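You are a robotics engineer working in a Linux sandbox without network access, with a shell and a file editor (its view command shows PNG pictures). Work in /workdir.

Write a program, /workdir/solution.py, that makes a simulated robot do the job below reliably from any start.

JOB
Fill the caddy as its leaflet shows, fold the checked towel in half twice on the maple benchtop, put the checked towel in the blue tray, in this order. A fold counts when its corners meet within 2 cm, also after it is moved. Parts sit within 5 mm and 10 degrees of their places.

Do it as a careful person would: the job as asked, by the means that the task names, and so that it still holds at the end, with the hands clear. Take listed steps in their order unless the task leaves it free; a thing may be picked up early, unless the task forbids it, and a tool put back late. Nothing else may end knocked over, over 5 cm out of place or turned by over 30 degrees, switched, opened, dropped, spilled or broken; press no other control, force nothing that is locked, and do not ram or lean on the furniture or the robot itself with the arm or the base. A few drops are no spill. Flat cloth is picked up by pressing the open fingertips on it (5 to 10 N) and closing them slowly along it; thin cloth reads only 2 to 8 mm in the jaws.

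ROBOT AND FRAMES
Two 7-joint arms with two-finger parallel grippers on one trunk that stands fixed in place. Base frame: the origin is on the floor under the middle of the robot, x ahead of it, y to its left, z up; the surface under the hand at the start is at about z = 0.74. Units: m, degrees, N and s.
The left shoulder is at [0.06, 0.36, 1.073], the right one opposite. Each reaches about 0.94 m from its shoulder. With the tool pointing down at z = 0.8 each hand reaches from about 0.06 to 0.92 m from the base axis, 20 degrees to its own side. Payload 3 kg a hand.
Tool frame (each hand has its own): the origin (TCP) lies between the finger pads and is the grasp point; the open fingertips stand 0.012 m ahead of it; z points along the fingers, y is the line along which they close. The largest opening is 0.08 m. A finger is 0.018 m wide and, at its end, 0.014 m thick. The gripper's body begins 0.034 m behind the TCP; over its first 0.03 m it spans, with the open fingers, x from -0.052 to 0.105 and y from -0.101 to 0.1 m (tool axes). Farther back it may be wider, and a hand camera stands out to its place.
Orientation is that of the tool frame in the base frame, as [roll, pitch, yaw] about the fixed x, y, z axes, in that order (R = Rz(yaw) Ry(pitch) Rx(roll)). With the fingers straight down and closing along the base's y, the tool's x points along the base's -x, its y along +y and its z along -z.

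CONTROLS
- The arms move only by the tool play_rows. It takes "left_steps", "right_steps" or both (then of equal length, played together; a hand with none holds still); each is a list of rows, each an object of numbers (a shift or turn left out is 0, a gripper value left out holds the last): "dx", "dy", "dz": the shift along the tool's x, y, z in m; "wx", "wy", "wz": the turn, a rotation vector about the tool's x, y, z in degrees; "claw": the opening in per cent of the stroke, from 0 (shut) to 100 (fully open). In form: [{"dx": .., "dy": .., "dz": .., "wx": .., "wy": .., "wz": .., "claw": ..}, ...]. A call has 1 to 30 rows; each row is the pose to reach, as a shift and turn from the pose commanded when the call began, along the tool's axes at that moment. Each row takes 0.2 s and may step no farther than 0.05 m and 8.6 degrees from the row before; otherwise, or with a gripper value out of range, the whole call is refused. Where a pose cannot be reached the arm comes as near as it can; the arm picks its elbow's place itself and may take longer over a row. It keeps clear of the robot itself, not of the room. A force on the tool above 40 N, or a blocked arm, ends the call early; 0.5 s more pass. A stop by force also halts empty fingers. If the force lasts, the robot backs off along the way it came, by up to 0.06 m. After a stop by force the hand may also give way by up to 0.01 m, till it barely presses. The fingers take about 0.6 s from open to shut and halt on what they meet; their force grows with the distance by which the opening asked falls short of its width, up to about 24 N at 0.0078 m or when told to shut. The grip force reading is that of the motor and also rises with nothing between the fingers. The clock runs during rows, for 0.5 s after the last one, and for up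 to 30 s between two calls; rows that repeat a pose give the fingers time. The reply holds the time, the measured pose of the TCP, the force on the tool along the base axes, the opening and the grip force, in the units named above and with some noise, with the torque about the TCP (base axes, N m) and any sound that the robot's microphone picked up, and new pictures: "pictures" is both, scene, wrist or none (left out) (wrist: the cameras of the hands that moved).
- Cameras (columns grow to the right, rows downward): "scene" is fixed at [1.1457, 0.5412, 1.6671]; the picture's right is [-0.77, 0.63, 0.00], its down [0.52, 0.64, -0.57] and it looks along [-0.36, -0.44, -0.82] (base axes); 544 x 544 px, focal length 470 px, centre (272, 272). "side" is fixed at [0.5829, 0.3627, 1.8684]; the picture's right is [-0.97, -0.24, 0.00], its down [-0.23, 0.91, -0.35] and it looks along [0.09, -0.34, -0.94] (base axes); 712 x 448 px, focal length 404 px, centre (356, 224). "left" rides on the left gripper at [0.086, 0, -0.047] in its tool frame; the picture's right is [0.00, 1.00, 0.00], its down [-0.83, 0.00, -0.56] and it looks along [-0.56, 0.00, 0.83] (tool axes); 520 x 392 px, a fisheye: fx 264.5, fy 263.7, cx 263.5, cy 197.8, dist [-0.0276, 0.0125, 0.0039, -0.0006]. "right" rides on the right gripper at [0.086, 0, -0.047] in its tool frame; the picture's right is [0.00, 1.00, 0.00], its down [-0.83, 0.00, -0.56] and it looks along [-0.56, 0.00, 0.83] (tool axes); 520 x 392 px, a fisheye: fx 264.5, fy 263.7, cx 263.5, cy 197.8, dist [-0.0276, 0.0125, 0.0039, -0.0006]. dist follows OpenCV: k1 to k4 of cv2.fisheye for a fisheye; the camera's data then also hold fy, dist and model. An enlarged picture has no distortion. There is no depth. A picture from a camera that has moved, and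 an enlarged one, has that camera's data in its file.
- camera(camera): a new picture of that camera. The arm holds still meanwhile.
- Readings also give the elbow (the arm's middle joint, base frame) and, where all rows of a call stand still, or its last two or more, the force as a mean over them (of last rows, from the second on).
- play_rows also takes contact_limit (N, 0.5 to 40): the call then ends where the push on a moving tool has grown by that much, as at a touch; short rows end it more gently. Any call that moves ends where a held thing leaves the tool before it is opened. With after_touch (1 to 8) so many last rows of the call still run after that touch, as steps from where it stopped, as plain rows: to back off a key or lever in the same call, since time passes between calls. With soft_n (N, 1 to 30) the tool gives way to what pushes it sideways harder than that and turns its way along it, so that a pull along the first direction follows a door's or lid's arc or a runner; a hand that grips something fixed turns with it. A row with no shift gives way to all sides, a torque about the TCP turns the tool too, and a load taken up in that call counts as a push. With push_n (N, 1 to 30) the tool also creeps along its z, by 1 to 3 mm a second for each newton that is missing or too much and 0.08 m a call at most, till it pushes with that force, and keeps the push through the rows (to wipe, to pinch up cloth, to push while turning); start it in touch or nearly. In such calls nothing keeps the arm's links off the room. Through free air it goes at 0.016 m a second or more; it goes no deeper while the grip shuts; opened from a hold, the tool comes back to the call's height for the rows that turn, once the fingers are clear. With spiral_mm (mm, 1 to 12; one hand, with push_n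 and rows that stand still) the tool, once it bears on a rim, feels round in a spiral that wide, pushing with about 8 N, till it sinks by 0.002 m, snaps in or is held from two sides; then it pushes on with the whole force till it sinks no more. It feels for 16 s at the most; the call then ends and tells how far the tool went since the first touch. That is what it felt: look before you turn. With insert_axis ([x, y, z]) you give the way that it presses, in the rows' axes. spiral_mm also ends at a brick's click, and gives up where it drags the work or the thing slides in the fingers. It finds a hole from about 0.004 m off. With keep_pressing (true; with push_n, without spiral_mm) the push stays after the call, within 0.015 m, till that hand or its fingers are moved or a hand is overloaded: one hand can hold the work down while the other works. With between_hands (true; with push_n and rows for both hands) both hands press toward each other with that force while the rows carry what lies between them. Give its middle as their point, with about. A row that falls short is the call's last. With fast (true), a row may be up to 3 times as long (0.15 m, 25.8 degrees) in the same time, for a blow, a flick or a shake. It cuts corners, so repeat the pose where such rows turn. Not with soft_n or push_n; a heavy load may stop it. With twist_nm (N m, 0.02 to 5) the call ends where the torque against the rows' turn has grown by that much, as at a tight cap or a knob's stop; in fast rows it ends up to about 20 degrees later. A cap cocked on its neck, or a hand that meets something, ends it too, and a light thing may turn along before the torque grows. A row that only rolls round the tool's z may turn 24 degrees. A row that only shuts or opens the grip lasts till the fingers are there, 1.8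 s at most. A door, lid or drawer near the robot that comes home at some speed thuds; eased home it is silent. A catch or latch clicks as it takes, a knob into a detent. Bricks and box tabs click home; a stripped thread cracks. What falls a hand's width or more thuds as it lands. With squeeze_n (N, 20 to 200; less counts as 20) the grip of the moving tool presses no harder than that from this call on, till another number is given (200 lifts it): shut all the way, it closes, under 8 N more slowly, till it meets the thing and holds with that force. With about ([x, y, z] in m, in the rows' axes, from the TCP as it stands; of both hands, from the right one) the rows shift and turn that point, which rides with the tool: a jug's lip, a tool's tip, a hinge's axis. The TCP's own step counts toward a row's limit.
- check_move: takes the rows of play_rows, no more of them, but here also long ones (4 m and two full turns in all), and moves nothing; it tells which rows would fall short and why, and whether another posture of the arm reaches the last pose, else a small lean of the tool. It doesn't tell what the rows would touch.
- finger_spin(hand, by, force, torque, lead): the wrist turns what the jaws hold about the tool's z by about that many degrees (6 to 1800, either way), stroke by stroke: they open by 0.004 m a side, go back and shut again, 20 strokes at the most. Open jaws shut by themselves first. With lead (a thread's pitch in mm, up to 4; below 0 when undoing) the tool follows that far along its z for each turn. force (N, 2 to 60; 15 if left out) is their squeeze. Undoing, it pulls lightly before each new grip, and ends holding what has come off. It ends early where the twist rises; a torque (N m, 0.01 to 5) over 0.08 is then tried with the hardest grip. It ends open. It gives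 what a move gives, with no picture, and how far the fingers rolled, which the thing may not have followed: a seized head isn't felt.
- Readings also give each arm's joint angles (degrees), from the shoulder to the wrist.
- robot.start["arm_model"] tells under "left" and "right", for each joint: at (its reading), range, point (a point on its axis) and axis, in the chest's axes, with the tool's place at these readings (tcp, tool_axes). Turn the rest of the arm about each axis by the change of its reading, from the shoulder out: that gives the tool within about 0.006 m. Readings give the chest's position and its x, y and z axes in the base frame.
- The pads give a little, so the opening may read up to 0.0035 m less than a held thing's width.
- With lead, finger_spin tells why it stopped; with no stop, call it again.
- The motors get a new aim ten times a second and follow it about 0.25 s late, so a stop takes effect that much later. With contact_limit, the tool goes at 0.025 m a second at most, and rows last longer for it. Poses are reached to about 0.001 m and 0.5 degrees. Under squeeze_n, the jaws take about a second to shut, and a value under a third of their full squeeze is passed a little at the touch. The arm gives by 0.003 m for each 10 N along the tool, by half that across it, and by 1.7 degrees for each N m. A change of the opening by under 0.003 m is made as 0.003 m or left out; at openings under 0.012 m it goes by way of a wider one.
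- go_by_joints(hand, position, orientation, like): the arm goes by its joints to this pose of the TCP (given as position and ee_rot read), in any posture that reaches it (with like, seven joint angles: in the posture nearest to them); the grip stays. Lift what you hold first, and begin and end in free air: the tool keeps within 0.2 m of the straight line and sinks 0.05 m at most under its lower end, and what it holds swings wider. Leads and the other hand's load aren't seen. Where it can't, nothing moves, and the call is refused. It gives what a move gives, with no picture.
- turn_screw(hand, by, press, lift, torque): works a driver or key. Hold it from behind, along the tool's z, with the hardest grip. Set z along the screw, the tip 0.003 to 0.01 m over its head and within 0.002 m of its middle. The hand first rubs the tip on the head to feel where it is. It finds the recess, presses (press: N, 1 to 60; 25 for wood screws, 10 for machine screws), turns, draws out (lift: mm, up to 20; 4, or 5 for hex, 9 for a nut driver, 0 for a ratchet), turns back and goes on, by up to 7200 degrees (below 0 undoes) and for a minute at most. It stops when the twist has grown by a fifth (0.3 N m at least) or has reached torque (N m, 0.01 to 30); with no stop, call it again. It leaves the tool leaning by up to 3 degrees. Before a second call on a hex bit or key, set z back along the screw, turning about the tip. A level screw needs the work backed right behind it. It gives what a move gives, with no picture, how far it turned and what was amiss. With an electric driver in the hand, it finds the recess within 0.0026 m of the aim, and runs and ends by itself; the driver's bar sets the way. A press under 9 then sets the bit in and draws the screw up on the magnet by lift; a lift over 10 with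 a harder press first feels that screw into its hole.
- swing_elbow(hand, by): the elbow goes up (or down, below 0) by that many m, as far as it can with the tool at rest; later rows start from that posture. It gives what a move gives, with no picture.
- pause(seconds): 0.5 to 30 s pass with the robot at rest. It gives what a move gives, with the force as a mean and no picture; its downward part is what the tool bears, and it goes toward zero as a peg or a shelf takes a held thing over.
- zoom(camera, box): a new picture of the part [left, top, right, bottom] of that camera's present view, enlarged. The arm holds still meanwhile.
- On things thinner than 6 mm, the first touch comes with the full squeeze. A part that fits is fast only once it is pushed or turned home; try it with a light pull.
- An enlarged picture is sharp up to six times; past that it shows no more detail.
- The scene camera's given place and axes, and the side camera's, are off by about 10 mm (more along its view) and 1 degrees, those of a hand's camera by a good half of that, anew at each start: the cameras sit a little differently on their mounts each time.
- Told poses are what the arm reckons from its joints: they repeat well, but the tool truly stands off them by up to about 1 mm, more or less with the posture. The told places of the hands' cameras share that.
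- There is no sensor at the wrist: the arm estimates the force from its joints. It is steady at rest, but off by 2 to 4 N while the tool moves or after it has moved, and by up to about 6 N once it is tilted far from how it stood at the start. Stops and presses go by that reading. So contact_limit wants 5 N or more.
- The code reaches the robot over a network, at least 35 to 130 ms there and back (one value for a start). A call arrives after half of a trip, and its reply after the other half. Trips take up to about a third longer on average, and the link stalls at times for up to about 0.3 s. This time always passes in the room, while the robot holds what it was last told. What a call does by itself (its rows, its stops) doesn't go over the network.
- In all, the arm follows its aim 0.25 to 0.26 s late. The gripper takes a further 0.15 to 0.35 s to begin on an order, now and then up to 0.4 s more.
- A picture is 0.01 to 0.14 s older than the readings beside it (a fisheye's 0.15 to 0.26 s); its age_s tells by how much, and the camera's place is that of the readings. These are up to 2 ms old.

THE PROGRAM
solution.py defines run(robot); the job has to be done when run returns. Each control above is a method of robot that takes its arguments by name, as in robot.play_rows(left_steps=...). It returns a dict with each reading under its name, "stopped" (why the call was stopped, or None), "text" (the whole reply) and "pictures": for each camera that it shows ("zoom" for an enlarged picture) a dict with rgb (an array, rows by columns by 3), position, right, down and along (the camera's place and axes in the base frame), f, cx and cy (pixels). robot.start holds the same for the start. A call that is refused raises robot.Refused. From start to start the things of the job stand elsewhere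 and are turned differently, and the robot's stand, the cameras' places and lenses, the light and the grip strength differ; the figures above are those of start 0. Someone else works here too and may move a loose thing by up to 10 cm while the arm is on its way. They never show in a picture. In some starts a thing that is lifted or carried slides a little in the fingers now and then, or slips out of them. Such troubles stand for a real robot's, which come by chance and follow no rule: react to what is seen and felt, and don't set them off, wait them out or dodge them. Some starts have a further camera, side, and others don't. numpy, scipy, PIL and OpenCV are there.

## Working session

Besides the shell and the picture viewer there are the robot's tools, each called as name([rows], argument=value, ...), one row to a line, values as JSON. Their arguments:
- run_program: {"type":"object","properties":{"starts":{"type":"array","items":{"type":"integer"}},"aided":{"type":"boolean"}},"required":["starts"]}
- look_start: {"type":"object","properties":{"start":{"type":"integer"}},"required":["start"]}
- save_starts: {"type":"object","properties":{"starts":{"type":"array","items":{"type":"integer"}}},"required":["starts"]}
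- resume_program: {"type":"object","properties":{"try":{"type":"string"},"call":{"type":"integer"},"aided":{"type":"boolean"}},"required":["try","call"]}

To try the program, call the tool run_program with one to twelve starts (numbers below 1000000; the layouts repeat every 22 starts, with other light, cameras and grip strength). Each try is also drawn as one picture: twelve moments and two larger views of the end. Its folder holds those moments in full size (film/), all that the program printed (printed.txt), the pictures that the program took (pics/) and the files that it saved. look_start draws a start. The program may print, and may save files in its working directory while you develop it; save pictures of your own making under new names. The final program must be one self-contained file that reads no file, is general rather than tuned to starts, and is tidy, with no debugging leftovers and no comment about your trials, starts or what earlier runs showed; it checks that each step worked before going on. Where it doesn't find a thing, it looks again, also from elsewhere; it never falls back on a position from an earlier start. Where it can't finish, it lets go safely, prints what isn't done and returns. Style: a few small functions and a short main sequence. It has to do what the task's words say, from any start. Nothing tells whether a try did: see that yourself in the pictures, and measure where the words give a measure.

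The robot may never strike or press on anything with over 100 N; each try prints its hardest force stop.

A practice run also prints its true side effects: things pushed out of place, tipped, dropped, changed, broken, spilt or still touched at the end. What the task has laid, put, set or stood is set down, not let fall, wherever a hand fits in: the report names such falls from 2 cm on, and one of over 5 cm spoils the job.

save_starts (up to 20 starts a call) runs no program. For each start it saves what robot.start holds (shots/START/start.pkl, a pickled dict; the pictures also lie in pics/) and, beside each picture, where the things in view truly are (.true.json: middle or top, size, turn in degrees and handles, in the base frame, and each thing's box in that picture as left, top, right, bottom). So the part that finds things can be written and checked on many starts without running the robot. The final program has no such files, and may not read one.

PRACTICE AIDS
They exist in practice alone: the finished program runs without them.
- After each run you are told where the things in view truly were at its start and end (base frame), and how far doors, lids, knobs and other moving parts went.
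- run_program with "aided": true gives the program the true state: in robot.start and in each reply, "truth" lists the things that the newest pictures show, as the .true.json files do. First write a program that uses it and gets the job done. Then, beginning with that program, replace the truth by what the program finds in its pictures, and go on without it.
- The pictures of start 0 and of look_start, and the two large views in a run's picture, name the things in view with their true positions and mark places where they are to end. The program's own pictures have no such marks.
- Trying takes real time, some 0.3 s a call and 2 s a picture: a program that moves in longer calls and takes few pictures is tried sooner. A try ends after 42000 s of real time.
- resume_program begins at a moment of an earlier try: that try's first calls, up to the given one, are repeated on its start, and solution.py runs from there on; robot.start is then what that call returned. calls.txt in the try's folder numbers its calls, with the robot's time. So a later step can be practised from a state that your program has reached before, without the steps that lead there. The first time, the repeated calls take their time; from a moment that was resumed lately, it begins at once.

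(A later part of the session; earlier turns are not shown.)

```bash
cd /workdir; cat dev/p0_head.py dev/p1_arms.py dev/p2_see.py
```

```text
"""Fills the seasoning caddy, folds the checked towel in half twice and lays it in the blue tray."""
from collections import namedtuple
from itertools import product

import cv2
import numpy as np
from scipy.optimize import least_squares
from scipy.spatial.transform import Rotation

BENCH = 0.74
SIDE = {"left": 1, "right": -1}


class Mishap(Exception):
    """A step did not work."""


class Slip(Mishap):
    """The robot felt something leave the jaws."""


def expect(condition, complaint):
    if not condition:
        raise Mishap(complaint)


def turn(angle):
    c, s = np.cos(np.radians(angle)), np.sin(np.radians(angle))
    return np.array([[c, -s], [s, c]])


def wrap(angle, period=360):
    return (angle + period / 2) % period - period / 2


# The arms. A pose is x, y, z, yaw, pitch and roll; at zero angles the fingers point down, the camera is toward the robot.


def rotation(pose):
    return Rotation.from_euler("ZYX", np.asarray(pose, float)[..., 3:] + [180, 0, 180], degrees=True)


def raised(pose, height):
    return np.add(pose, [0, 0, height, 0, 0, 0])


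def at_height(pose, z):
    return raised(pose, z - pose[2])


def within_turn(hand, yaw):
    """The same yaw, counted within the range that the hand's wrist can turn through."""
    return wrap(yaw + 45 * SIDE[hand]) - 45 * SIDE[hand]


def spare_reach(hand, pose):
    fingers = rotation(pose).apply([0, 0, 1])
    arm = np.asarray(pose)[..., :3] - 0.207 * fingers - [0.06, 0.36 * SIDE[hand], 1.073]
    return 0.712 - np.hypot((arm * fingers).sum(-1), np.linalg.norm(np.cross(arm, fingers), axis=-1) - 0.088)


def finger(opening, side):
    """Points on a finger, in the tool's frame."""
    outline = [(0, 0.012), (0.014, 0.012), (0.014, -0.004), (0.02, -0.013), (0.026, -0.022), (0.026, -0.034)]
    return np.array([[x, side * (opening / 2 + y), z] for x in (-0.01, 0, 0.01) for y, z in outline])


def gripper(opening):
    """Points on the fingers, the gripper's body, its camera and the wrist, in the tool's frame."""
    body = [*product((-0.019, 0, 0.019), np.linspace(-0.1, 0.1, 17), [-0.034]),
            *product((-0.024, 0.024), np.linspace(-0.1, 0.1, 11), [-0.07]),
            *product((-0.055, -0.03), (-0.018, 0, 0.018), (-0.046, -0.083, -0.12, -0.16))]
    camera = [[x, y, z] for y in (-0.014, 0, 0.014) for x, z in ((0.098, -0.049), (0.077, -0.062), (0.111, -0.07))]
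    return np.vstack([finger(opening, 1), finger(opening, -1), body, camera])


class Arms:
    def __init__(self, robot):
        self.robot, self.reading, self.aims = robot, robot.start, {}
        self.mounts = {hand: np.zeros(6) for hand in SIDE}

    def call(self, control, **arguments):
        try:
            reply = getattr(self.robot, control)(**arguments)
        except self.robot.Refused as refusal:
            raise Mishap(f"{control} was refused: {refusal}")
        self.reading = {**self.reading, **reply}
        return reply

    def pose(self, hand):
        roll, pitch, yaw = self.reading[hand + "_ee_rot"]
        pose = np.r_[self.reading[hand + "_position"], within_turn(hand, yaw - 180), pitch, wrap(roll - 180)]
        aim = self.aims.get(hand, pose)
        return np.r_[pose[:3], aim[3:]] if (rotation(aim).inv() * rotation(pose)).magnitude() < 0.035 else pose

    def width(self, hand):
        return self.reading[hand + "_gripper_width"]

    def rows(self, hand, path, opening):
        back = Rotation.from_euler("xyz", self.reading[hand + "_ee_rot"], degrees=True).inv()
        steps = np.c_[back.apply(path[:, :3] - self.pose(hand)[:3]), (back * rotation(path)).as_rotvec(degrees=True)]
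        self.aims[hand] = path[-1]
        claw = {} if opening is None else {"claw": float(opening / 0.0008)}
        return [dict(zip(("dx", "dy", "dz", "wx", "wy", "wz"), step), **claw) for step in steps.tolist()]

    def move(self, routes, step=0.04, opening=None, hold=0, **feel):
        """Takes the hands through their poses together. With a contact limit, tells whether they touched something."""
        routes = {hand: np.vstack([self.pose(hand), route]) for hand, route in routes.items()}
        legs = np.abs(np.diff(list(routes.values()), axis=1))
        counts = np.maximum(np.linalg.norm(legs[..., :3], axis=-1) / step, legs[..., 3:].sum(-1) / 7.5).max(0)
        times = np.concatenate([leg + np.linspace(0, 1, int(count) + 2)[1:] for leg, count in enumerate(counts)]
                               + [[len(counts)] * hold])
        for first in range(0, len(times), 30):
            paths = {hand: np.transpose([np.interp(times[first:first + 30], range(len(route)), c) for c in route.T])
                     for hand, route in routes.items()}
            steps = {hand + "_steps": self.rows(hand, path, opening) for hand, path in paths.items()}
            stop = self.call("play_rows", **steps, **feel)["stopped"]
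            if stop and "left the tool" in stop:
                raise Slip("something has slipped out of the jaws")
            if stop:
                expect(feel, stop)
                return True
            for hand, path in paths.items():
                if np.linalg.norm(self.pose(hand)[:3] - path[-1, :3]) > 0.015:
                    self.swing(hand, self.pose(hand), list(self.reading[hand + "_joint angles"]))
                    raise Mishap(f"the {hand} hand fell short")
        return False

    def swing(self, hand, pose, posture):
        self.aims[hand] = np.array(pose, float)
        stop = self.call("go_by_joints", hand=hand, position=self.aims[hand][:3].tolist(), like=posture,
                         orientation=rotation(pose).as_euler("xyz", degrees=True).tolist())["stopped"]
        expect(not stop, stop)

    def park(self, hand):
        self.swing(hand, [0.5, 0.45 * SIDE[hand], 1.03, 0, 0, 0], [0, 0, 0, 125, 0, 58, 0])

    def grip(self, hands, opening):
        steps = {hand + "_steps": [{"claw": float(opening / 0.0008)}] * 2 for hand in hands}
        if self.call("play_rows", **steps)["stopped"]:
            self.call("play_rows", **steps)

    def look(self, hand):
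        pose, picture = self.pose(hand), self.call("camera", camera=hand)["pictures"][hand]
        fingers = [np.vstack([finger(self.width(hand), side), [[0.012, side * 0.07, -0.06]]]) for side in (1, -1)]
        return View(picture, self.mounts[hand], [rotation(pose).apply(points) + pose[:3] for points in fingers])

    def overlook(self, hand, y):
        """Four views straight down on a part of the bench, from different places and with the camera turned."""
        views = []
        for x, yaw, pitch in ((0.7, -80, -30), (0.645, 0, -20), (0.695, 90, -30), (0.74, 170, -30)):
            self.move({hand: [[x, y, 0.98, -SIDE[hand] * yaw, pitch, 0]]}, opening=0.08, hold=2)
            views.append(self.look(hand))
        return views


# The things' shapes, given in mm. A spot is x, y, height above the bench, heading, tilt and twist.

Shape = namedtuple("Shape", "lines solid colour symmetry lettered", defaults=[False])
Find = namedtuple("Find", "spot quality")


def rectangle(length, width, z, x=0, y=0, corner=0):
    angles = np.radians(np.arange(5, 360, 10))
    around = np.c_[np.cos(angles), np.sin(angles)]
    xy = np.sign(around) * [length / 2 - corner, width / 2 - corner] + corner * around + [x, y]
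    return np.c_[xy, np.full(len(xy), z)] / 1000


def ring(diameter, z, x=0, y=0):
    return rectangle(diameter, diameter, z, x, y, diameter / 2)


def pot(sections, colour, symmetry=1):
    return Shape(sections[-1:], np.vstack(sections), colour, symmetry)


def scoop(length, bowl, height, colour):
    middle = (bowl - length) / 2
    lines = [ring(bowl - 3.5, height + 0.5, middle), rectangle(length - bowl, 13, height - 1.5, bowl / 2)]
    return Shape(lines, np.vstack([ring(bowl - 1, z, middle) for z in (0, height)]), colour, 360, True)


ANY = (-9, 9)
PALE = ((-0.1, 1), (-0.2, -0.08), (0.15, 0.3))
SHAPES = {
    "mustard pot": pot([ring(52, 0), ring(53.5, 56), ring(50.5, 76.5)], (ANY, (-0.15, 0.1), (-2, -0.27))),
    "cayenne tin": pot([rectangle(29, 42, 0), rectangle(29.6, 42, 78)], (ANY, (0.5, 2), (-0.2, 0.2)), 180),
    "cornstarch shaker": pot([ring(48, 0), ring(48, 86.5)], PALE),
    "salt shaker": pot([ring(33.5, 0), ring(34.4, 40), ring(28.7, 66)], PALE),
    "tablespoon": scoop(90, 37, 20, ((-3, -0.3), (-0.2, 0), (0.05, 0.4))),
    "teaspoon": scoop(79, 26, 16, ((-3, 0.1), (0.25, 1.2), (-2, -0.1))),
    "caddy": Shape([rectangle(260, 76, 26, 0, 30), rectangle(260, 60, 12, 0, -38), ring(59, 26, -89.6, 30),
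                    rectangle(36, 49.5, 26, -25.5, 30), ring(54.4, 26, 36.6, 30), ring(40.6, 26, 100.5, 30),
                    ring(40.4, 12, -90.3, -40), rectangle(11, 18.5, 12, -21.1, -40), ring(31, 12, 36.3, -40),
                    rectangle(11, 18.5, 12, 100.2, -40)], None, (ANY, (0.06, 0.2), (-0.2, -0.05)), 360),
    "tray": Shape([rectangle(275, 235, 20, corner=17)], None, (ANY, (-2, -0.25), (0.35, 2)), 180),
}


def placed(points, spot):
    return Rotation.from_euler("ZYZ", spot[3:], degrees=True).apply(points) + spot[:3] + [0, 0, BENCH]


def along(loop, gap=0.003):
    """Evenly spaced points on a closed line, each with a neighbour a little further on."""
    loop = np.vstack([loop, loop[0]])
    run = np.r_[0, np.cumsum(np.linalg.norm(np.diff(loop, axis=0), axis=1))]
    at = np.arange(gap / 2, run[-1], gap)
    return np.stack([np.transpose([np.interp(at + ahead, run, c) for c in loop.T]) for ahead in (0, 0.0005)], 1)


def field(x0, x1, y0, y1, cell):
    return np.stack(np.meshgrid(np.arange(x0, x1, cell), np.arange(y0, y1, cell), indexing="ij"), -1)


def hull(points):
    return cv2.convexHull(points.astype(np.float32), clockwise=True, returnPoints=False)[:, 0]


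# Seeing

WIDE = (0.012, 0.008, 0.005, 0.003, 0.002, 0.0015)  # how far from a shape's lines edges are sought, round by round


class View:
    """A hand camera's picture. Its colours are brightness, redness and blueness against the bench's wood."""

    def __init__(self, picture, mount, fingers):
        self.picture, self.mount = picture, mount
        self.axes = np.array([picture[axis] for axis in ("right", "down", "along")])
        self.logs = cv2.GaussianBlur(np.log(picture["rgb"].astype(np.float32) + 10), (0, 0), 0.8)
        hidden = np.linalg.norm(field(0, self.logs.shape[0], 0, self.logs.shape[1], 1) - [picture["cy"], picture["cx"]], axis=-1)
        hidden = (hidden > picture["f"]).astype(np.uint8)
        for points in fingers:
            cv2.fillConvexPoly(hidden, cv2.convexHull(self.pixels(points).astype(np.int32)), 1)
        self.logs[cv2.dilate(hidden, np.ones((11, 11))) > 0] = np.nan
        self.wood = 0
        bench = self.chart(field(0.55, 1.02, -0.68, 0.68, 0.006), 0).reshape(-1, 3)
        bench = bench[bench[:, 1] > bench[:, 2] + 0.12]
        self.wood = np.median(bench, 0)
        for reach in (0.15, 0.1, 0.06):
            self.wood = np.median(bench[np.linalg.norm((bench - self.wood)[:, 1:], axis=1) < reach], 0)

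    def local(self, points):
        told = (points - self.picture["position"]) @ self.axes.T
        return (told - self.mount[:3]) @ Rotation.from_rotvec(self.mount[3:]).as_matrix()

    def pixels(self, points):
        lens, local = self.picture, self.local(points)
        across = np.linalg.norm(local[..., :2], axis=-1, keepdims=True) + 1e-9
        angle = np.minimum(np.arctan2(across, local[..., 2:]), 1.5)
        radius = angle * np.polyval(np.r_[lens["dist"][::-1], 1], angle ** 2)
        return local[..., :2] / across * radius * [lens["f"], lens["fy"]] + [lens["cx"], lens["cy"]]

    def sample(self, pixels):
        return cv2.remap(self.logs, pixels.astype(np.float32), None, cv2.INTER_LINEAR, borderValue=[np.nan] * 3)

    def chart(self, grid, height):
        """The colours on a level plane at that height above the bench."""
        red, green, blue = np.moveaxis(self.sample(self.pixels(np.insert(grid, 2, BENCH + height, -1))), -1, 0)
        return np.stack([green, red - green, blue - green], -1) - self.wood


def likeness(chart, colour):
    return np.exp(-(((chart - np.clip(chart, *np.transpose(colour))) / [0.2, 0.06, 0.06]) ** 2).sum(-1))


def clues(charts, colour):
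    """Where the charts have edges, by their doubled angle, and where they have the colour."""
    dx, dy = np.gradient(charts + charts[..., :1] * [0, 1, 1], axis=(1, 2))
    edge = np.stack([(dx ** 2 - dy ** 2).sum(-1), (2 * dx * dy).sum(-1)])
    layers = np.array([*edge / (np.hypot(*edge) + 0.01), likeness(charts, colour)], np.float32)
    layers = np.nansum(layers, 1) / np.maximum(np.isfinite(layers).sum(1), len(charts) / 2)
    return [cv2.GaussianBlur(layer, (0, 0), 0.8) for layer in layers.astype(np.float32)]


def stencil(lines, heading):
    """The clues that level lines, given in cells, leave at this heading."""
    half = int(max(np.linalg.norm(line[..., :2], axis=-1).max() for line in lines)) + 2
    kernel = np.zeros((3, 2 * half + 1, 2 * half + 1), np.float32)
    for line in lines:
        points = line[..., :2] @ turn(heading).T
        cells = np.round(points[:, 0] + half).astype(np.int32)
        normals = -np.exp(2j * np.angle((points[:, 1] - points[:, 0]) @ [1, 1j]))
        kernel[:2, cells[:, 0], cells[:, 1]] = normals.real, normals.imag
        cv2.fillPoly(kernel[2], [cells[:, ::-1].copy()], 1)
    kernel[2] *= sum(map(len, lines)) / kernel[2].sum()
    return kernel


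def level_lines(shape, stance):
    if not stance[1]:
        return [line + [0, 0, stance[0]] for line in shape.lines]
    solid = placed(shape.solid, np.r_[0, 0, 0, 0, stance[1:]])[:, :2]
    return [np.insert(solid[hull(solid)], 2, stance[0], 1)]


def search(shape, views, area, stance, count):
    """The spots in the area where the shape shows best, in a stance of height, tilt and twist."""
    cell, stride = (0.004, 4) if shape.solid is None else (0.002, 8)
    grid, levels, headings = field(*area, cell), {}, range(0, 360 if stance[1] else shape.symmetry, stride)
    for line in level_lines(shape, stance):
        levels.setdefault(line[0, 2], []).append(along(line, cell) / cell)
    seen = {z: clues(np.array([view.chart(grid, z) for view in views]), shape.colour) for z in levels}
    scores = np.array([sum(cv2.filter2D(layer, -1, kernel, borderType=cv2.BORDER_CONSTANT)
                           for z in levels for layer, kernel in zip(seen[z], stencil(levels[z], heading)))
                       for heading in headings])
    for _ in range(count):
        best, row, column = np.unravel_index(scores.argmax(), scores.shape)
        yield np.r_[grid[row, column], stance[0], headings[best], stance[1:]]
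        scores[:, np.linalg.norm(grid - grid[row, column], axis=-1) < 0.015] = -np.inf


def edges(shape, spot, view, reach):
    """Points of the shape's lines and outline, their normals in the picture, the edges seen by them, and their count."""
    loops = [] if spot[4] else list(shape.lines)
    if shape.solid is not None:
        local = view.local(placed(shape.solid, spot))
        loops.append(shape.solid[hull(local[:, :2] / local[:, 2:])])
    points = np.vstack([along(loop) for loop in loops])
    here, ahead = view.pixels(placed(points[:, 0], spot)), view.pixels(placed(points[:, 1], spot))
    normals = (ahead - here) @ turn(-90)
    normals /= np.linalg.norm(normals, axis=1, keepdims=True) + 1e-9
    scale = view.picture["f"] / np.linalg.norm(placed(points[:, 0], spot).mean(0) - view.picture["position"])
    shifts = np.linspace(-1, 1, 25)
    across = here[:, None] + (reach * scale + 1) * shifts[:, None] * normals[:, None]
    outward = view.sample(across + normals[:, None]) - view.sample(across - normals[:, None])
    contrast = np.linalg.norm(outward, axis=-1) * (outward[..., 2] > 0 if shape.lettered else 1)
    peaks = (contrast[:, 1:-1] > np.maximum(contrast[:, :-2], 0.09)) & (contrast[:, 1:-1] >= contrast[:, 2:])
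    merit = np.where(peaks, np.sqrt(contrast[:, 1:-1]) * (1.3 - shifts[1:-1] ** 2), 0)
    found, seen = peaks.any(1), across[np.arange(len(across)), merit.argmax(1) + 1]
    return points[found, 0], normals[found] / scale, seen[found], np.isfinite(contrast[:, 12]).sum()


def misses(matches, spot, views):
    return np.concatenate([((view.pixels(placed(points, spot)) - seen) * normals).sum(1)
                           for (points, normals, seen, _), view in zip(matches, views)])


def tint(shape, spot, views):
    """How much of the shape's top has its colour."""
    line = along(level_lines(shape, spot[[2, 4, 5]])[0])[:, 0]
    inside = (line.mean(0) + np.multiply.outer([0.4, 0.8], line - line.mean(0)))[..., :2] @ turn(spot[3]).T + spot[:2]
    alike = np.array([likeness(view.chart(inside, line[0, 2]), shape.colour) for view in views])
    return np.nansum(alike) / max(np.isfinite(alike).sum(), 20)


def fit(shape, spot, views, free_height=False, reaches=WIDE[2:], tinted=True):
    """The spot refined on the edges in the views, and how well edges and colour bear it out, from 0 to 1."""
    units = np.array([1, 1, free_height, 1000 * (shape.symmetry > 1 or spot[4] > 0), 0, 0])
    for reach in reaches:
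        matches = [edges(shape, spot, view, reach) for view in views]
        result = least_squares(lambda step: np.r_[0.3 * step, misses(matches, spot + step * units, views)],
                               np.zeros(6), loss="cauchy", f_scale=reach / 3, gtol=1e-12)
        spot = spot + result.x * units
    share = (np.abs(result.fun[6:]) < 0.0012).sum() / max(sum(match[3] for match in matches), 30)
    return Find(spot, share * min(2 * tint(shape, spot, views), 1) if tinted else share)


def find(shape, views, area, stances=((0, 0, 0),), **options):
    return max((fit(shape, spot, views, **options) for stance in stances for spot in search(shape, views, area, stance, 3)),
               key=lambda found: found.quality)


def adjust(spots, matches, views, reach):
    """Corrects the mount of the views' camera, and the spots of the matched things, until they suit the matches."""
    mount, before = views[0].mount, np.array([spots[name] for name in matches])
    units = np.array([[1, 1, 0, 1000 * (SHAPES[name].symmetry > 1), 0, 0] for name in matches])

    def errors(values):
        mount[:] = values[:6]
        spots.update(zip(matches, before + values[6:].reshape(-1, 6) * units))
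        return np.concatenate([0.1 * values] + [misses(matches[name], spots[name], views) for name in matches])

    errors(least_squares(errors, np.r_[mount, np.zeros(units.size)], loss="cauchy", f_scale=reach / 3, gtol=1e-12).x)


def refine(spots, names, views):
    for reach in WIDE[2:]:
        matches = {name: [edges(SHAPES[name], spots[name], view, reach) for view in views] for name in names}
        adjust(spots, matches, views, reach)


def calibrate(spots, name, views, area):
    """Finds the thing in each view alone, and corrects the camera's mount until the views agree on one spot."""
    shape, stances = SHAPES[name], [(-0.01, 0, 0), (0.01, 0, 0)]
    views[0].mount[:] = 0
    finds = [find(shape, [view], area, stances, free_height=True, reaches=WIDE[1:-1]) for view in views]
    spots[name] = max(finds, key=lambda found: found.quality).spot * [1, 1, 0, 1, 0, 0]
    alone = [np.r_[spot[:3], spots[name][3] + wrap(spot[3] - spots[name][3], shape.symmetry), 0, 0] for spot, _ in finds]
    adjust(spots, {name: [edges(shape, spot, view, 0.002) for spot, view in zip(alone, views)]}, views, 0.012)
    refine(spots, [name], views)
```

```bash
cd /workdir; cat dev/p3_caddy.py dev/p5_main.py
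```

```text
# Filling the caddy. A grip is a pose told from a spot's place and heading.

POTS = {"mustard pot": (-0.0896, 0.03), "cayenne tin": (-0.0255, 0.03), "cornstarch shaker": (0.0366, 0.03),
        "salt shaker": (0.1005, 0.03)}
SEATS = {**POTS, "tablespoon": (-0.0638, -0.04), "teaspoon": (0.0628, -0.04)}  # in the leaflet's order
SCOOP_GRIPS = {"tablespoon": (0.036, (-0.029, -0.0016, 0.025, 34, 14, -8)),  # by the bowl, leaning away from the pots
               "teaspoon": (0.012, (0.017, 0, 0.02, 0, 0, -10))}  # by the handle
PARTS_AREA = (0.5, 1.03, -0.7, 0.14)
CLEAR, ROUNDS = BENCH + 0.19, 14
Plan = namedtuple("Plan", "pick put goal width")


def seat(spots, name):
    return np.r_[placed(np.r_[SEATS[name], 0], spots["caddy"])[:2], 0.006, spots["caddy"][3], 0, 0]


def seated(spots, name):
    if name not in spots:
        return False
    off = spots[name] - seat(spots, name)
    return np.hypot(*off[:2]) < 0.004 and off[2] < 0.0035 and abs(wrap(off[3], SHAPES[name].symmetry)) < 8 and not off[4]


def find_lying(shape, views, last):
    """A toppled pot. Its top is the end that lies away from where it stood, or the way it pointed if it lay before."""
    stances = [(np.ptp(shape.solid[:, twist // 90]) / 2, 90, twist) for twist in range(0, shape.symmetry, 90)]
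    near = np.clip(np.repeat(last[:2], 2) + [-0.2, 0.2, -0.2, 0.2], [0.53, 0.7, -0.69, -0.5], [0.8, 0.97, 0, 0.2])
    spot, quality = find(shape._replace(colour=(ANY, *shape.colour[1:])), views, near, stances, reaches=WIDE)
    axis = turn(spot[3]) @ [shape.solid[:, 2].max(), 0]
    if axis @ (turn(last[3])[:, 0] if last[4] else spot[:2] + axis / 2 - last[:2]) < 0:
        spot = spot + np.r_[axis, 0, 180, 0, 0]
    return Find(spot, quality * (quality > 0.42))


def locate(spots, name, views, area=PARTS_AREA):
    """Brings the thing's spot up to date, and tells whether it was seen."""
    shape, free = SHAPES[name], name in SEATS
    finds = [fit(shape, spots[name], views, free and not spots[name][4])] if name in spots else []
    if not finds or finds[0].quality < 0.6:
        finds.append(find(shape, views, area, [(0, 0, 0), (0.012, 0, 0)][:1 + free], free_height=free))
    if name in spots and name in POTS and max(found.quality for found in finds) < 0.6:
        finds.append(find_lying(shape, views, spots[name]))
    spot, quality = max(finds, key=lambda found: found.quality)
    if free and not spot[4]:
        on_caddy = room(placed(np.zeros(3), spot * [1, 1, 0, 1, 1, 1]) + [0, 0, 0.006], {"caddy": spots["caddy"]}) < 0
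        spot[2] = max(spot[2], 0.006) * on_caddy
    if quality > 0.35:
        spots[name] = spot
    return quality > 0.35


def survey(arms, spots, y):
    """Looks from above, and gives the names of the things that were seen."""
    views = arms.overlook("right", y)
    afresh = "caddy" not in spots or not locate(spots, "caddy", views)
    if afresh:
        calibrate(spots, "caddy", views, PARTS_AREA)
    seen = [name for name in ("caddy", *SEATS) if locate(spots, name, views)]
    if afresh and seen:
        refine(spots, seen, views)
    return seen


def confirm(arms, name, spot):
    found = fit(SHAPES[name], spot, [arms.look("right")], tinted=False)
    expect(found.quality > 0.33 + 0.17 * (name != "caddy" and not spot[4]), f"the {name} is not where it should be")
    return found.spot


def gripping(spot, grips):
    poses = np.array(grips, float)
    poses[..., :2] = poses[..., :2] @ turn(spot[3]).T
    poses[..., :4] += spot[:4] + [0, 0, BENCH, 0]
    poses[..., 3] = within_turn("right", poses[..., 3])
    return poses


def room(points, others):
    """How far the points are from the bench and the other things."""
    gap = points[..., 2] - BENCH + 0.01
    for name, spot in others.items():
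        shape = SHAPES[name]
        local = (points - placed(np.zeros(3), spot)) @ Rotation.from_euler("ZYZ", spot[3:], degrees=True).as_matrix()
        for block in shape.lines[:2] if shape.symmetry == 360 else [shape.solid]:
            outside = np.maximum(block.min(0) * [1, 1, 0] - local, local - block.max(0))
            if shape.symmetry == 1:
                outside[..., 0] = np.hypot(local[..., 0], local[..., 1]) - block[:, 0].max()
            gap = np.minimum(gap, outside.max(-1))
    return gap


def ease(poses, opening, others):
    """The margin that each pose leaves to the other things and to the arm's limits."""
    points = gripper(opening) @ rotation(poses).as_matrix().transpose(0, 2, 1) + poses[:, None, :3]
    wrist = poses[:, 3] - np.degrees(np.arctan2(poses[:, 1] + 0.36, poses[:, 0] - 0.06))
    margins = [room(points, others).min(1), 0.8 * spare_reach("right", poses) + 0.004, (150 - np.abs(wrist - 45)) / 300]
    return np.minimum(np.min(margins, 0), 0.012) - 4e-5 * np.abs(poses[:, 4:]).sum(1) - 5e-6 * np.abs(poses[:, 3])


def next_move(spots, name, others):
    """Where the part goes next, its width in the jaws, and sets of grips to take it and to leave it with."""
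    shape, spot = SHAPES[name], spots[name]
    top = shape.solid[:, 2].max()
    if spot[4]:
        return rescue(shape, spot, others)
    if name in POTS:
        turns, width = [range(0, 360, 10)] if shape.symmetry == 1 else [[90], [270]], np.ptp(shape.solid[:, 0])
        grips = [[[0, 0, top - depth, yaw, lean, 0] for yaw in yaws]
                 for yaws, lean, depth in product(turns, range(-35, 36, 5), (0.017, 0.013, 0.009))]
    else:
        width, (x, y, z, yaw, pitch, roll) = SCOOP_GRIPS[name]
        grips = [[[x, y, z, yaw, pitch, roll]], [[x, y, z, yaw + 180, -pitch, -roll]]]
    return seat(spots, name), width, zip(grips, grips)


def rescue(shape, spot, others):
    """The move for a toppled pot: it is stood up where it lies or, without room for that, laid ready elsewhere."""
    top, width = shape.solid[:, 2].max(), np.ptp(shape.solid[:, int(spot[5] == 0)])
    pick, put = [[top - 0.017, 0, 0.004, 0, -45, 0]], [[0, 0, top - 0.017, 0, 45, 0]]

    def upright(lying):
        return np.r_[lying[:2], 0, lying[3] + lying[5], 0, 0]

    def freedom(lying):
        poses = np.vstack([gripping(lying, pick), gripping(lying * [1, 1, 0, 1, 0, 0], put)])
        return min(ease(poses, width + 0.016, others).min(), room(placed(shape.solid, lying), others).min())

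    if abs(wrap(spot[3] + 90, 180)) < 30 and freedom(spot) > 0.004:
        return upright(spot), width, [(pick, np.subtract(put, [0, 0, 0, spot[5], 0, 0]))]
    places = [np.r_[place, spot[2], heading, spot[4:]]
              for place, heading in product(field(0.62, 0.72, -0.5, -0.15, 0.03).reshape(-1, 2), (-90, 90))]
    goal = max(places, key=lambda place: freedom(place) - 0.01 * np.hypot(*(place - spot)[:2]))
    grips = [[[top / 2, 0, 0.004, yaw, lean, roll]] for yaw, lean, roll in product((0, 180), range(-25, 26, 5), (-15, 0, 15))]
    return goal, width, zip(grips, grips)


def plan_move(spots, name):
    others = {key: spot for key, spot in spots.items() if key != name}
    goal, width, choices = next_move(spots, name, others)
    best = -np.inf
    for picks, puts in choices:
        start, end = gripping(spots[name], picks), gripping(goal, puts)
        taking, leaving = ease(start, width + 0.016, others)[:, None], ease(end, width + 0.008, others)
        merit = np.minimum(taking, leaving) + 0.1 * (taking + leaving) - 1e-5 * np.abs(start[:, 3:4] - end[:, 3])
        merit -= 0.4 * picks[0][2]
        if merit.max() > best:
            pick, put = np.unravel_index(merit.argmax(), merit.shape)
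            best, plan, margin = merit.max(), Plan(picks[pick], puts[put], goal, width), taking[pick, 0]
    expect(margin > -0.015, f"the hand cannot get at the {name}")
    return plan


def holds_part(arms, width):
    return abs(arms.width("right") - width + 0.002) < 0.006


def pick_up(arms, spots, name, plan):
    hover = at_height(gripping(spots[name], plan.pick), CLEAR)
    halfway = (arms.pose("right") + hover) / 2 * [1, 1, 1, 1, 0, 0]
    arms.move({"right": [halfway, hover]}, opening=plan.width + 0.016, hold=2)
    spots[name] = confirm(arms, name, spots[name])
    pose = gripping(spots[name], plan.pick)
    arms.move({"right": [raised(pose, 0.04)]}, step=0.02, hold=2)
    expect(np.hypot(*(confirm(arms, name, spots[name]) - spots[name])[:2]) < 0.005, f"the {name} has moved")
    expect(lower(arms, pose, 8) < 0.004, f"something is in the way to the {name}")
    arms.grip(["right"], 0)
    expect(holds_part(arms, plan.width), f"the fingers missed the {name}")
    return pose


def lower(arms, pose, force=6):
    """Goes gently down to the pose, and tells how far above it the hand came to rest."""
    arms.move({"right": [pose]}, step=0.005, contact_limit=force)
    return arms.pose("right")[2] - pose[2]


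def carry(arms, pose, width, lift):
    here = arms.pose("right")
    level = max(pose[2] + lift, here[2])
    arms.move({"right": [at_height(here, level)]}, step=0.015)
    arms.move({"right": [at_height(pose, level), raised(pose, 0.035)]}, step=0.025, hold=2)
    expect(holds_part(arms, width), "the part has slipped out")


def insert(arms, pose):
    """Lowers the held part into its pocket, feeling for it if the part lands on the rim."""
    if all(lower(arms, raised(pose, -0.005), force) > 0.015 for force in (6, 15)):
        down = rotation(pose).inv().apply([0, 0, -1]).tolist()
        arms.call("play_rows", right_steps=[{}] * 5, push_n=9, spiral_mm=4, insert_axis=down)
        expect(arms.pose("right")[2] < pose[2] + 0.011, "the part does not go into its pocket")


def let_go(arms, width):
    arms.grip(["right"], min(width + 0.008, 0.08))
    arms.move({"right": [at_height(arms.pose("right"), CLEAR)]}, step=0.02, hold=2)


def move_part(arms, spots, name):
    """Takes the part to its pocket; a toppled one is first laid ready and stood up, one move at a time."""
    plan, into_caddy = plan_move(spots, name), not spots[name][4]
    lift = 0.105 if name in POTS and np.hypot(*(plan.goal - spots[name])[:2]) > 0.01 else 0.035
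    taken, goal = pick_up(arms, spots, name, plan), plan.goal
    try:
        carry(arms, gripping(goal, plan.put), plan.width, lift)
        if into_caddy:
            spots["caddy"] = confirm(arms, "caddy", spots["caddy"])
            goal = seat(spots, name)
            arms.move({"right": [raised(gripping(goal, plan.put), 0.032)]}, hold=1)
            insert(arms, gripping(goal, plan.put))
        else:
            lower(arms, raised(gripping(goal, plan.put), -0.012))
    except Mishap:
        spots[name] = spots[name] + (arms.pose("right") - taken) * [1, 1, 0, 1, 0, 0]
        arms.grip(["right"], 0)
        if holds_part(arms, plan.width):
            carry(arms, taken, plan.width, lift)
            lower(arms, raised(taken, -0.005))
        raise
    spots[name] = goal
    let_go(arms, plan.width)
    spots[name] = confirm(arms, name, goal)


def fill_caddy(arms, spots):
    for attempt in range(ROUNDS):
        seen = survey(arms, spots, (-0.28, -0.28, -0.2, -0.4)[attempt % 4])
        loose = [name for name in SEATS if name not in seen or not seated(spots, name)]
        if not loose:
            return arms.park("right")
        try:
            for name in loose:
                expect("caddy" in seen and name in seen, f"the caddy or the {name} was not seen")
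                move_part(arms, spots, name)
                if not seated(spots, name):
                    break
        except Mishap as mishap:
            print(f"Looking again: {mishap}.")
            let_go(arms, arms.width("right"))
    raise Mishap("not in the caddy: " + ", ".join(loose))




def stand_down(arms):
    """Sets down on the bench what the hands still hold, and takes them away."""
    holding = [hand for hand in SIDE if 0.0007 < arms.width(hand) < 0.0115]
    for hand in SIDE:
        arms.move({hand: [at_height(arms.pose(hand), max(arms.pose(hand)[2], BENCH + 0.12))]})
    if holding:
        arms.move({hand: [facing(hand, 0.7, arms.pose(hand)[1], z, 0) for z in (BENCH + 0.2, BENCH + 0.04)] for hand in holding})
        arms.grip(holding, 0.04)
        arms.move({hand: [raised(arms.pose(hand), 0.15)] for hand in holding})
    for hand in SIDE:
        arms.park(hand)


def run(robot):
    arms, spots = Arms(robot), {}
    undone = ["fill the caddy", "fold the towel twice", "put the towel in the tray"]
    try:
        for hand in SIDE:
            arms.park(hand)
        fill_caddy(arms, spots)
        undone.pop(0)
        find_tray(arms, spots)
        lane = free_lane(arms, spots)
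        spread(arms, lane)
        under = fold_forward(arms, lane)
        corner = fold_sideways(arms, lane, under)
        undone.pop(0)
        take_stack(arms, lane, corner[1] - STACK_INSET)
        lay_in_tray(arms, lane, spots)
        arms.park("left")
    except Mishap as mishap:
        print(f"Stopped: {mishap}. Not done: {', '.join(undone)}.")
        try:
            stand_down(arms)
        except Mishap:
            arms.grip(SIDE, 0.04)
```

```bash
cd /workdir; cat dev/p4_towel.py
```

```text
# The towel. Before each fold its near hem hangs a little over the bench's edge, so that the jaws can take it by its faces.

CHECK, HALF_WIDTH, DIAGONAL = 0.0392, 0.157, 30
MARGINS = {"free": 0.035, "other": 0.023}  # from each short hem to the first red stripe
OVERHANG, JAWS_OUT, INSET, STACK_INSET = 0.021, 0.015, 0.016, 0.025
TRAY_AREA, TOWEL_VIEW = (0.5, 1.05, 0.1, 0.7), [0.62, 0.08, 1.02, 0, -8, 0]
ELBOW_OUT = [-40, 60, 58, 140, -145, 65, 35]
Lane = namedtuple("Lane", "edge middle")


def find_tray(arms, spots):
    for y in (0.39, 0.3, 0.48):
        views = arms.overlook("left", y)
        calibrate(spots, "tray", views, TRAY_AREA)
        if fit(SHAPES["tray"], spots["tray"], views).quality > 0.5:
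            return arms.park("left")
    raise Mishap("the tray was not seen")


def free_lane(arms, spots):
    """The bench's front edge, and the middle of a lane between the caddy and the tray that both hands reach across."""
    arms.move({"right": [TOWEL_VIEW]}, hold=2)
    grid = field(0.45, 0.65, -0.2, 0.3, 0.001)
    wood = (np.abs(arms.look("right").chart(grid, 0)[..., 2]) < 0.09).mean(1)
    right, left = (placed(np.vstack(SHAPES[name].lines), spots[name])[:, 1] for name in ("caddy", "tray"))
    middle = max((right.max() + left.min()) / 2, min(left.min() - HALF_WIDTH - 0.025, 0.055))
    return Lane(grid[np.argmax(wood > wood.max() / 2), 0, 0], np.clip(middle, 0.01, 0.07))


def towel(view, lane, height=0.002):
    """The points of the bench that the towel covers, and the redness of each."""
    grid = field(lane.edge + 0.005, 1.05, -0.3, 0.65, 0.001)
    _, redness, blueness = np.moveaxis(view.chart(grid, height), -1, 0)
    checks = (redness > 0.3) & (np.abs(blueness - 0.2) < 0.15)
    expect(checks.sum() > 150, "the towel was not seen")
    alike = np.abs(blueness - np.median(blueness[checks]) - 0.015) < 0.09
    cloth = cv2.morphologyEx(alike.astype(np.uint8), cv2.MORPH_OPEN, np.ones((5, 5)))
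    patches = cv2.connectedComponents(cloth * cv2.dilate(cloth * (redness > 0.05), np.ones((75, 75))))[1]
    chosen = patches == np.bincount(patches[checks], cloth[checks]).argmax()
    return grid[chosen], redness[chosen]


def outermost(view, lane, direction, height=0.002):
    points = towel(view, lane, height)[0]
    return points[np.argmax(points @ turn(direction)[:, 0])]


def front_corner(view, lane, side, hem, overhang=OVERHANG, height=0.002):
    """Where a drooping corner would lie if it were flat, told by a stripe that is followed from the towel's middle."""
    points, redness = towel(view, lane, height)
    near = points[:, 0] < lane.edge + 0.005 + 2 * CHECK
    x, out, redness = points[near, 0], side * points[near, 1], redness[near]
    rows = np.unique(x)
    expect(len(rows) > 70, "the towel does not reach the bench's edge")
    border = np.polyfit(rows, [out[x == row].max() - 0.003 for row in rows], 1)
    waves, end = (redness - redness.mean()) * np.exp(2j * np.pi * x / CHECK), lane.edge - overhang
    for inset in np.arange(3, -0.5, -0.5):
        strip = np.abs((np.polyval(border, x) - out) / CHECK - inset - 0.5) < 0.5
        end += wrap(np.angle(waves[strip].sum()) * CHECK / (2 * np.pi) - MARGINS[hem] - end, CHECK) * (strip.sum() > 2000)
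    return np.array([end, side * np.polyval(border, end)])


def bearing(vector):
    return np.degrees(np.arctan2(vector[1], vector[0]))


def pinching(hand, place, yaw, roll=0):
    """The most upright pose in which the hand reaches that place on the bench."""
    poses = np.array([[*place, BENCH + 0.013, yaw, pitch, roll] for pitch in sorted(range(-40, 41, 2), key=abs)])
    return poses[np.argmax(np.minimum(spare_reach(hand, poses), 0.003))]


def facing(hand, x, y, z, tilt, skew=0, heading=0):
    """A pose for holding a hem: camera outward, fingers a little splayed, tilted about a line that may be skewed."""
    yaw = heading - SIDE[hand] * (90 + skew)
    turned = rotation([0, 0, 0, yaw, 0, -SIDE[hand] * tilt]) * Rotation.from_euler("y", 9 + skew, degrees=True)
    return np.r_[x, y, z, wrap(turned.as_euler("ZYX", degrees=True) - [180 + yaw, 0, 180]) + [yaw, 0, 0]]


def level(x, y, z, spin=0):
    return np.array([x, y, z, 90, spin, 90])


def draw(arms, routes, step=0.02, hold=0):
    """Moves hands that hold the towel."""
    arms.move(routes, step=step, hold=hold)
    expect(all(arms.width(hand) > 0.0007 for hand in routes), "the towel has slipped out")


def glide(arms, poses, **options):
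    """Moves jaws that lie loosely round the cloth. It may come off a pad then."""
    try:
        arms.move({hand: [pose] for hand, pose in poses.items()}, **options)
    except Slip:
        glide(arms, poses, **options)


def draw_hem(arms, origins, stations, **options):
    """Moves both hands through stations of forward shift, height and tilt."""
    draw(arms, {hand: [facing(hand, x + ahead, y, BENCH + height, tilt) for ahead, height, tilt in stations]
                for hand, (x, y) in origins.items()}, **options)


def pinch(arms, hand, pose, opening, slide):
    """Presses the open fingertips on the cloth and shuts them slowly along it. Tells whether they hold it."""
    arms.move({hand: [raised(pose, 0.012)]}, step=0.03, opening=opening)
    arms.move({hand: [raised(pose, -0.008)]}, step=0.004, contact_limit=5)
    rows = [{"claw": opening / 0.0008 * (1 - shut), "dy": -slide * shut} for shut in np.clip(np.arange(-2, 14) / 10, 0, 1).tolist()]
    arms.call("play_rows", push_n=7, **{hand + "_steps": rows})
    glide(arms, {hand: raised(arms.pose(hand), 0.006)}, opening=0, hold=2)
    return arms.width(hand) > 0.0007


def pinch_corner(arms, hand, lane, viewpoint, direction, grip, opening, slide=0, height=0.002):
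    """Pinches the corner that points in the direction, at the pose which grip gives for it and the first view."""
    for attempt in range(4):
        arms.move({hand: [at_height(arms.pose(hand), viewpoint[2]), viewpoint]}, opening=opening, hold=2)
        view = arms.look(hand)
        corner = outermost(view, lane, direction, height)
        arms.move({hand: [raised(grip(corner, view), 0.08)]}, hold=2)
        nearer = outermost(arms.look(hand), lane, direction, height)
        if np.linalg.norm(nearer - corner) < 0.015 and pinch(arms, hand, grip(nearer, view), opening, slide):
            return nearer
    raise Mishap("the towel could not be pinched")


def drag(arms, lane, origins, lengths, hem, overhang):
    """Drags the towel forward by the hands' lengths. Gives its tail's corners, and by how much each overhangs too far."""
    draw_hem(arms, {hand: np.add(origins[hand], [length, 0]) for hand, length in zip(SIDE, lengths)},
             [(-0.057, 0.11, 10), (0, 0.075, 20), (0, 0.075, 20), (-0.067, 0.13, 10), (-0.142, 0.16, 0)], hold=2)
    tail = {hand: front_corner(arms.look(hand), lane, side, hem, overhang) for hand, side in SIDE.items()}
    return tail, np.array([lane.edge - OVERHANG - tail[hand][0] for hand in SIDE])


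def lay_tail(arms, lane, origins, hem):
    """Hangs the towel in front of the bench and drags it on until its tail overhangs just enough. Gives the tail's corners."""
    first = np.array([0.307, 0.309])
    for gain in (1, 0.8, 0.6, 0.6):
        draw_hem(arms, origins, [(-0.04, 0.39, 0), (-0.04, 0.19, 0), (0.09, 0.16, 0)], step=0.03)
        tail, excess = drag(arms, lane, origins, first, hem, OVERHANG + 0.005)
        lengths, first = first, first + 0.6 * np.minimum(excess, 0.008)
        for _ in range(4):
            if excess.min() > -0.009 and excess.max() > 0.002:
                lengths = lengths + gain * (excess - 0.3 * excess[::-1]) - 0.002
                tail, excess = drag(arms, lane, origins, lengths, hem, OVERHANG)
        if excess.min() > -0.009 and excess.max() < 0.006 and tail["left"][1] - tail["right"][1] > 2 * HALF_WIDTH - 0.012:
            return tail
    raise Mishap("the towel does not lie straight")


def spread(arms, lane):
    """Lifts the towel by its side edges, close to its free hem, and drags it flat over the bench's edge."""
    from_side, from_hem, opening = 0.013, 0.052, 0.05

    def near_grip(corner, view):
        heading = bearing(outermost(view, lane, 72) - corner)
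        return pinching("right", corner + turn(heading) @ [from_side, -from_hem], heading)

    def far_grip(corner, view):
        heading = bearing(corner - arms.pose("right")[:2]) - 7
        return pinching("left", corner + turn(heading) @ [-from_side, -from_hem], heading - 180)

    pinch_corner(arms, "right", lane, TOWEL_VIEW, 135, near_grip, opening)
    draw(arms, {"right": [raised(arms.pose("right"), 0.015), [lane.edge + 0.068, 0.147, BENCH + 0.04, 3, 8, -30]]}, step=0.015)
    pinch_corner(arms, "left", lane, [0.8, 0.24, 0.98, -160, -20, 0], 65, far_grip, opening)
    half = HALF_WIDTH - from_side - 0.004
    draw(arms, {hand: [raised(arms.pose(hand), 0.035)] + [
        [*turn(angle) @ [0, side * half] + [lane.edge + ahead, y], BENCH + height, angle - 90 * side, 0, 0]
        for ahead, y, height, angle in ((0.155, 0.11, 0.16, -60), (0.13, 0.07, 0.31, -30), (0.07, lane.middle, 0.4, 0))]
        for hand, side in SIDE.items()})
    origin = lane.edge - from_hem - opening / 2 + 0.016
    lay_tail(arms, lane, {hand: [origin, lane.middle + side * half] for hand, side in SIDE.items()}, "other")
    origins = {hand: arms.pose(hand)[:2] for hand in SIDE}
    draw_hem(arms, origins, [(0.075, 0.13, 10), (0.13, 0.075, 20), (0.14, 0.04, 20)])
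    arms.grip(SIDE, 0.04)
    arms.move({hand: [raised(arms.pose(hand), 0.06)] for hand in SIDE}, step=0.012)
    arms.move({hand: [facing(hand, lane.edge + 0.07, lane.middle + side * 0.14, BENCH + 0.18, 0)] for hand, side in SIDE.items()})


def see_corner(arms, hand, lane, y, hem, height=0.002):
    arms.swing(hand, facing(hand, lane.edge - 0.05, y, BENCH + 0.11, 50), ELBOW_OUT)
    return front_corner(arms.look(hand), lane, SIDE[hand], hem, height=height)


def enclose_hem(arms, lane, places, stroke=0):
    """Brings loose jaws to the faces of the overhanging hem. A stroke out toward the corners uncurls their tips."""
    def go(ahead, out, height, tilt, **options):
        glide(arms, {hand: facing(hand, lane.edge - JAWS_OUT + ahead, y + SIDE[hand] * out, BENCH + height, tilt)
                     for hand, y in places.items()}, **options)

    go(-0.045, -stroke, 0.008, 82, opening=0.075)
    go(0, -stroke, 0.002, 86, step=0.01)
    arms.grip(places, 0.012)
    go(0, stroke / 4, 0.005, 82, step=0.008)
    go(0, 0, 0.003, 80, step=0.008)


def fold_forward(arms, lane):
    """The first fold: the near corners are lifted, and come down on the far ones. Gives the lower layer's corners."""
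    held = {hand: see_corner(arms, hand, lane, lane.middle + side * 0.14, "other") for hand, side in SIDE.items()}
    leads = {hand: lane.edge - JAWS_OUT - held[hand][0] for hand in SIDE}
    expect(min(leads.values()) > -0.005, "the towel does not hang far enough over the edge")
    places = {hand: held[hand][1] - side * INSET for hand, side in SIDE.items()}
    enclose_hem(arms, lane, places, 0.03)
    arms.grip(SIDE, 0)
    origins = {hand: [lane.edge - leads[hand], places[hand]] for hand in SIDE}
    draw_hem(arms, origins, [(0, 0.06, 60), (0.02, 0.21, 20)], step=0.03)
    tail = lay_tail(arms, lane, origins, "free")
    shift = np.mean([tail[hand][1] - held[hand][1] for hand in SIDE]) + 0.006
    goals = {hand: [tail[hand][0] + leads[hand] + 0.007 - 0.0035 * side, places[hand] + shift] for hand, side in SIDE.items()}
    draw_hem(arms, goals, [(0.105, 0.15, 25), (0.045, 0.1, 50)], step=0.015)
    draw_hem(arms, goals, [(0.012, 0.055, 65), (0, 0.025, 72)], step=0.009)
    arms.grip(SIDE, 0.012)
    arms.move({hand: [arms.pose(hand) + [-0.04, 0, 0.005, 0, 0, 0]] for hand in SIDE}, step=0.008)
    return tail


def turn_over(start, end):
    """A hand's way over a fold. It ends with a low pull that draws the upper layer taut."""
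    share = np.linspace(0, 1, 25)[1:, None]
    landing = end - [0, 0.012, 0, 0, 0, 0]
    way = start + (landing - start) * share
    radius = (landing[1] - start[1]) / 2
    way[:, 1:3] = np.c_[start[1] + radius * (1 - np.cos(np.pi * share)), way[:, 2:3] + 0.9 * radius * np.sin(np.pi * share)]
    return [*way, (landing + end) / 2, end]


def fold_sideways(arms, lane, under):
    """The second fold: the right pair of corners is turned over onto the left pair, while the left hand leads the crease."""
    upper = {hand: see_corner(arms, hand, lane, under[hand][1] - side * INSET, "other", 0.005) for hand, side in SIDE.items()}
    expect(all(np.linalg.norm(upper[hand] - under[hand]) < 0.018 for hand in SIDE), "the first fold is askew")
    left, right = ((upper[hand] + under[hand]) / 2 for hand in SIDE)
    start = level(lane.edge - JAWS_OUT, right[1] + INSET, BENCH + 0.004)
    end = level(start[0] + left[0] - right[0] - 0.001, left[1] - INSET + 0.003, BENCH + 0.024, -180)
    arms.move({"right": [start + [-0.045, 0, 0.006, 0, 0, 0]]}, opening=0.06)
    arms.move({"right": [start]}, step=0.01)
    arms.grip(["right"], 0)
    corner = pinch_corner(arms, "left", lane, [lane.edge + 0.14, start[1] + 0.05, 0.93, -180, 0, 0], -45,
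                          lambda corner, view: raised(pinching("left", corner + [-0.012, 0.002], -180, 5), 0.003), 0.04, 0.02, 0.008)
    crease = arms.pose("left")
    across = np.array([crease[0] + end[0] - start[0], 2 * (corner[1] + HALF_WIDTH) - crease[1], BENCH + 0.033, -180, 0, -10])
    draw(arms, {"right": turn_over(raised(start, 0.004), end), "left": turn_over(crease, across)}, step=0.04)
    arms.grip(["left"], 0.04)
    arms.move({"left": [across + [0, 0.01, 0.004, 0, 0, 20], across + [0, 0.055, 0.008, 0, 0, 20], [lane.edge + 0.09, end[1] + 0.04, 0.92, -180, 0, 0]]}, step=0.015)
    arms.grip(["right"], 0.012)
    arms.move({"right": [end - [0.04, 0, 0, 0, 0, 0]]}, step=0.008)
    arms.move({"right": [level(lane.edge - 0.07, 0.1, 0.85, -150), level(0.48, -0.25, 0.95)]})
    arms.park("right")
    top = see_corner(arms, "left", lane, left[1] - STACK_INSET, "free", 0.009)
    expect(np.linalg.norm(top - left) < 0.022, "the second fold is askew")
    return top


def take_stack(arms, lane, y):
    """Lifts all four layers by their corner, along their diagonal, so that they hang flat.

    The corner is first bent up in loose jaws, as it will be when it is let go, so that the layers end flush."""
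    for thickness in (0.0038, 0.0038, 0.002):
        enclose_hem(arms, lane, {"left": y})
        glide(arms, {"left": facing("left", lane.edge - 0.012, y + 0.002, BENCH + 0.011, 55, DIAGONAL)})
        glide(arms, {"left": facing("left", lane.edge - 0.007, y + 0.001, BENCH + 0.018, 30, DIAGONAL)})
        arms.grip(["left"], 0)
        if arms.width("left") > thickness:
            return draw(arms, {"left": [facing("left", *turn(-DIAGONAL) @ [ahead, 0] + [lane.edge, y], BENCH + height, tilt, DIAGONAL)
                                        for ahead, height, tilt in ((0.02, 0.07, 25), (0.08, 0.17, 20), (0.15, 0.28, 10))]})
        arms.grip(["left"], 0.02)
        glide(arms, {"left": facing("left", lane.edge - 0.05, y, BENCH + 0.03, 55)}, step=0.015)
    raise Mishap("the folded towel could not be gripped")


def over_tray(tray, ahead, height, tilt, skew=DIAGONAL):
    """A pose over the diagonal that the towel will have in the tray, told from the place of its held corner."""
    heading = wrap(tray[3], 180)
    place = turn(-DIAGONAL) @ [ahead, 0] + [-0.072, HALF_WIDTH / 2 - STACK_INSET]
    return facing("left", *tray[:2] + turn(heading) @ place, BENCH + height, tilt, skew, heading)


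def tray_stays(arms, spots):
    """Looks at the tray again, and tells whether it is where it was."""
    before = spots["tray"]
    return locate(spots, "tray", [arms.look("left")], TRAY_AREA) and np.hypot(*(spots["tray"] - before)[:2]) < 0.015


def lay_in_tray(arms, lane, spots):
    """Lays the hanging towel down in the tray, its lowest corner first."""
    stations = [(0.165, 0.25, 35), (0.165, 0.2, 35), (0.1, 0.14, 25), (0.035, 0.07, 25, 15), (0, 0.028, 25, 0)]
    for attempt in range(5):
        draw(arms, {"left": [over_tray(spots["tray"], 0.11, 0.27 + 0.015 * attempt, 22)]}, step=0.03, hold=3)
        if tray_stays(arms, spots):
            way = [over_tray(spots["tray"], *station) for station in stations]
            draw(arms, {"left": way[:-1]}, step=0.013, hold=1)
            if tray_stays(arms, spots):
                break
            draw(arms, {"left": way[::-1][2:]})
    else:
        raise Mishap("the tray was not seen")
    draw(arms, {"left": way[-1:]}, step=0.013)
    arms.grip(["left"], 0.03)
    arms.move({"left": [over_tray(spots["tray"], -0.02, 0.06, 25, 0), over_tray(spots["tray"], 0.03, 0.24, 5, 0)]}, step=0.012, hold=2)
    cloth = (towel(arms.look("left"), lane, 0.012)[0] - spots["tray"][:2]) @ turn(spots["tray"][3])
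    expect((np.abs(cloth) < [0.137, 0.117]).all(1).mean() > 0.95, "the towel does not lie within the tray")
```

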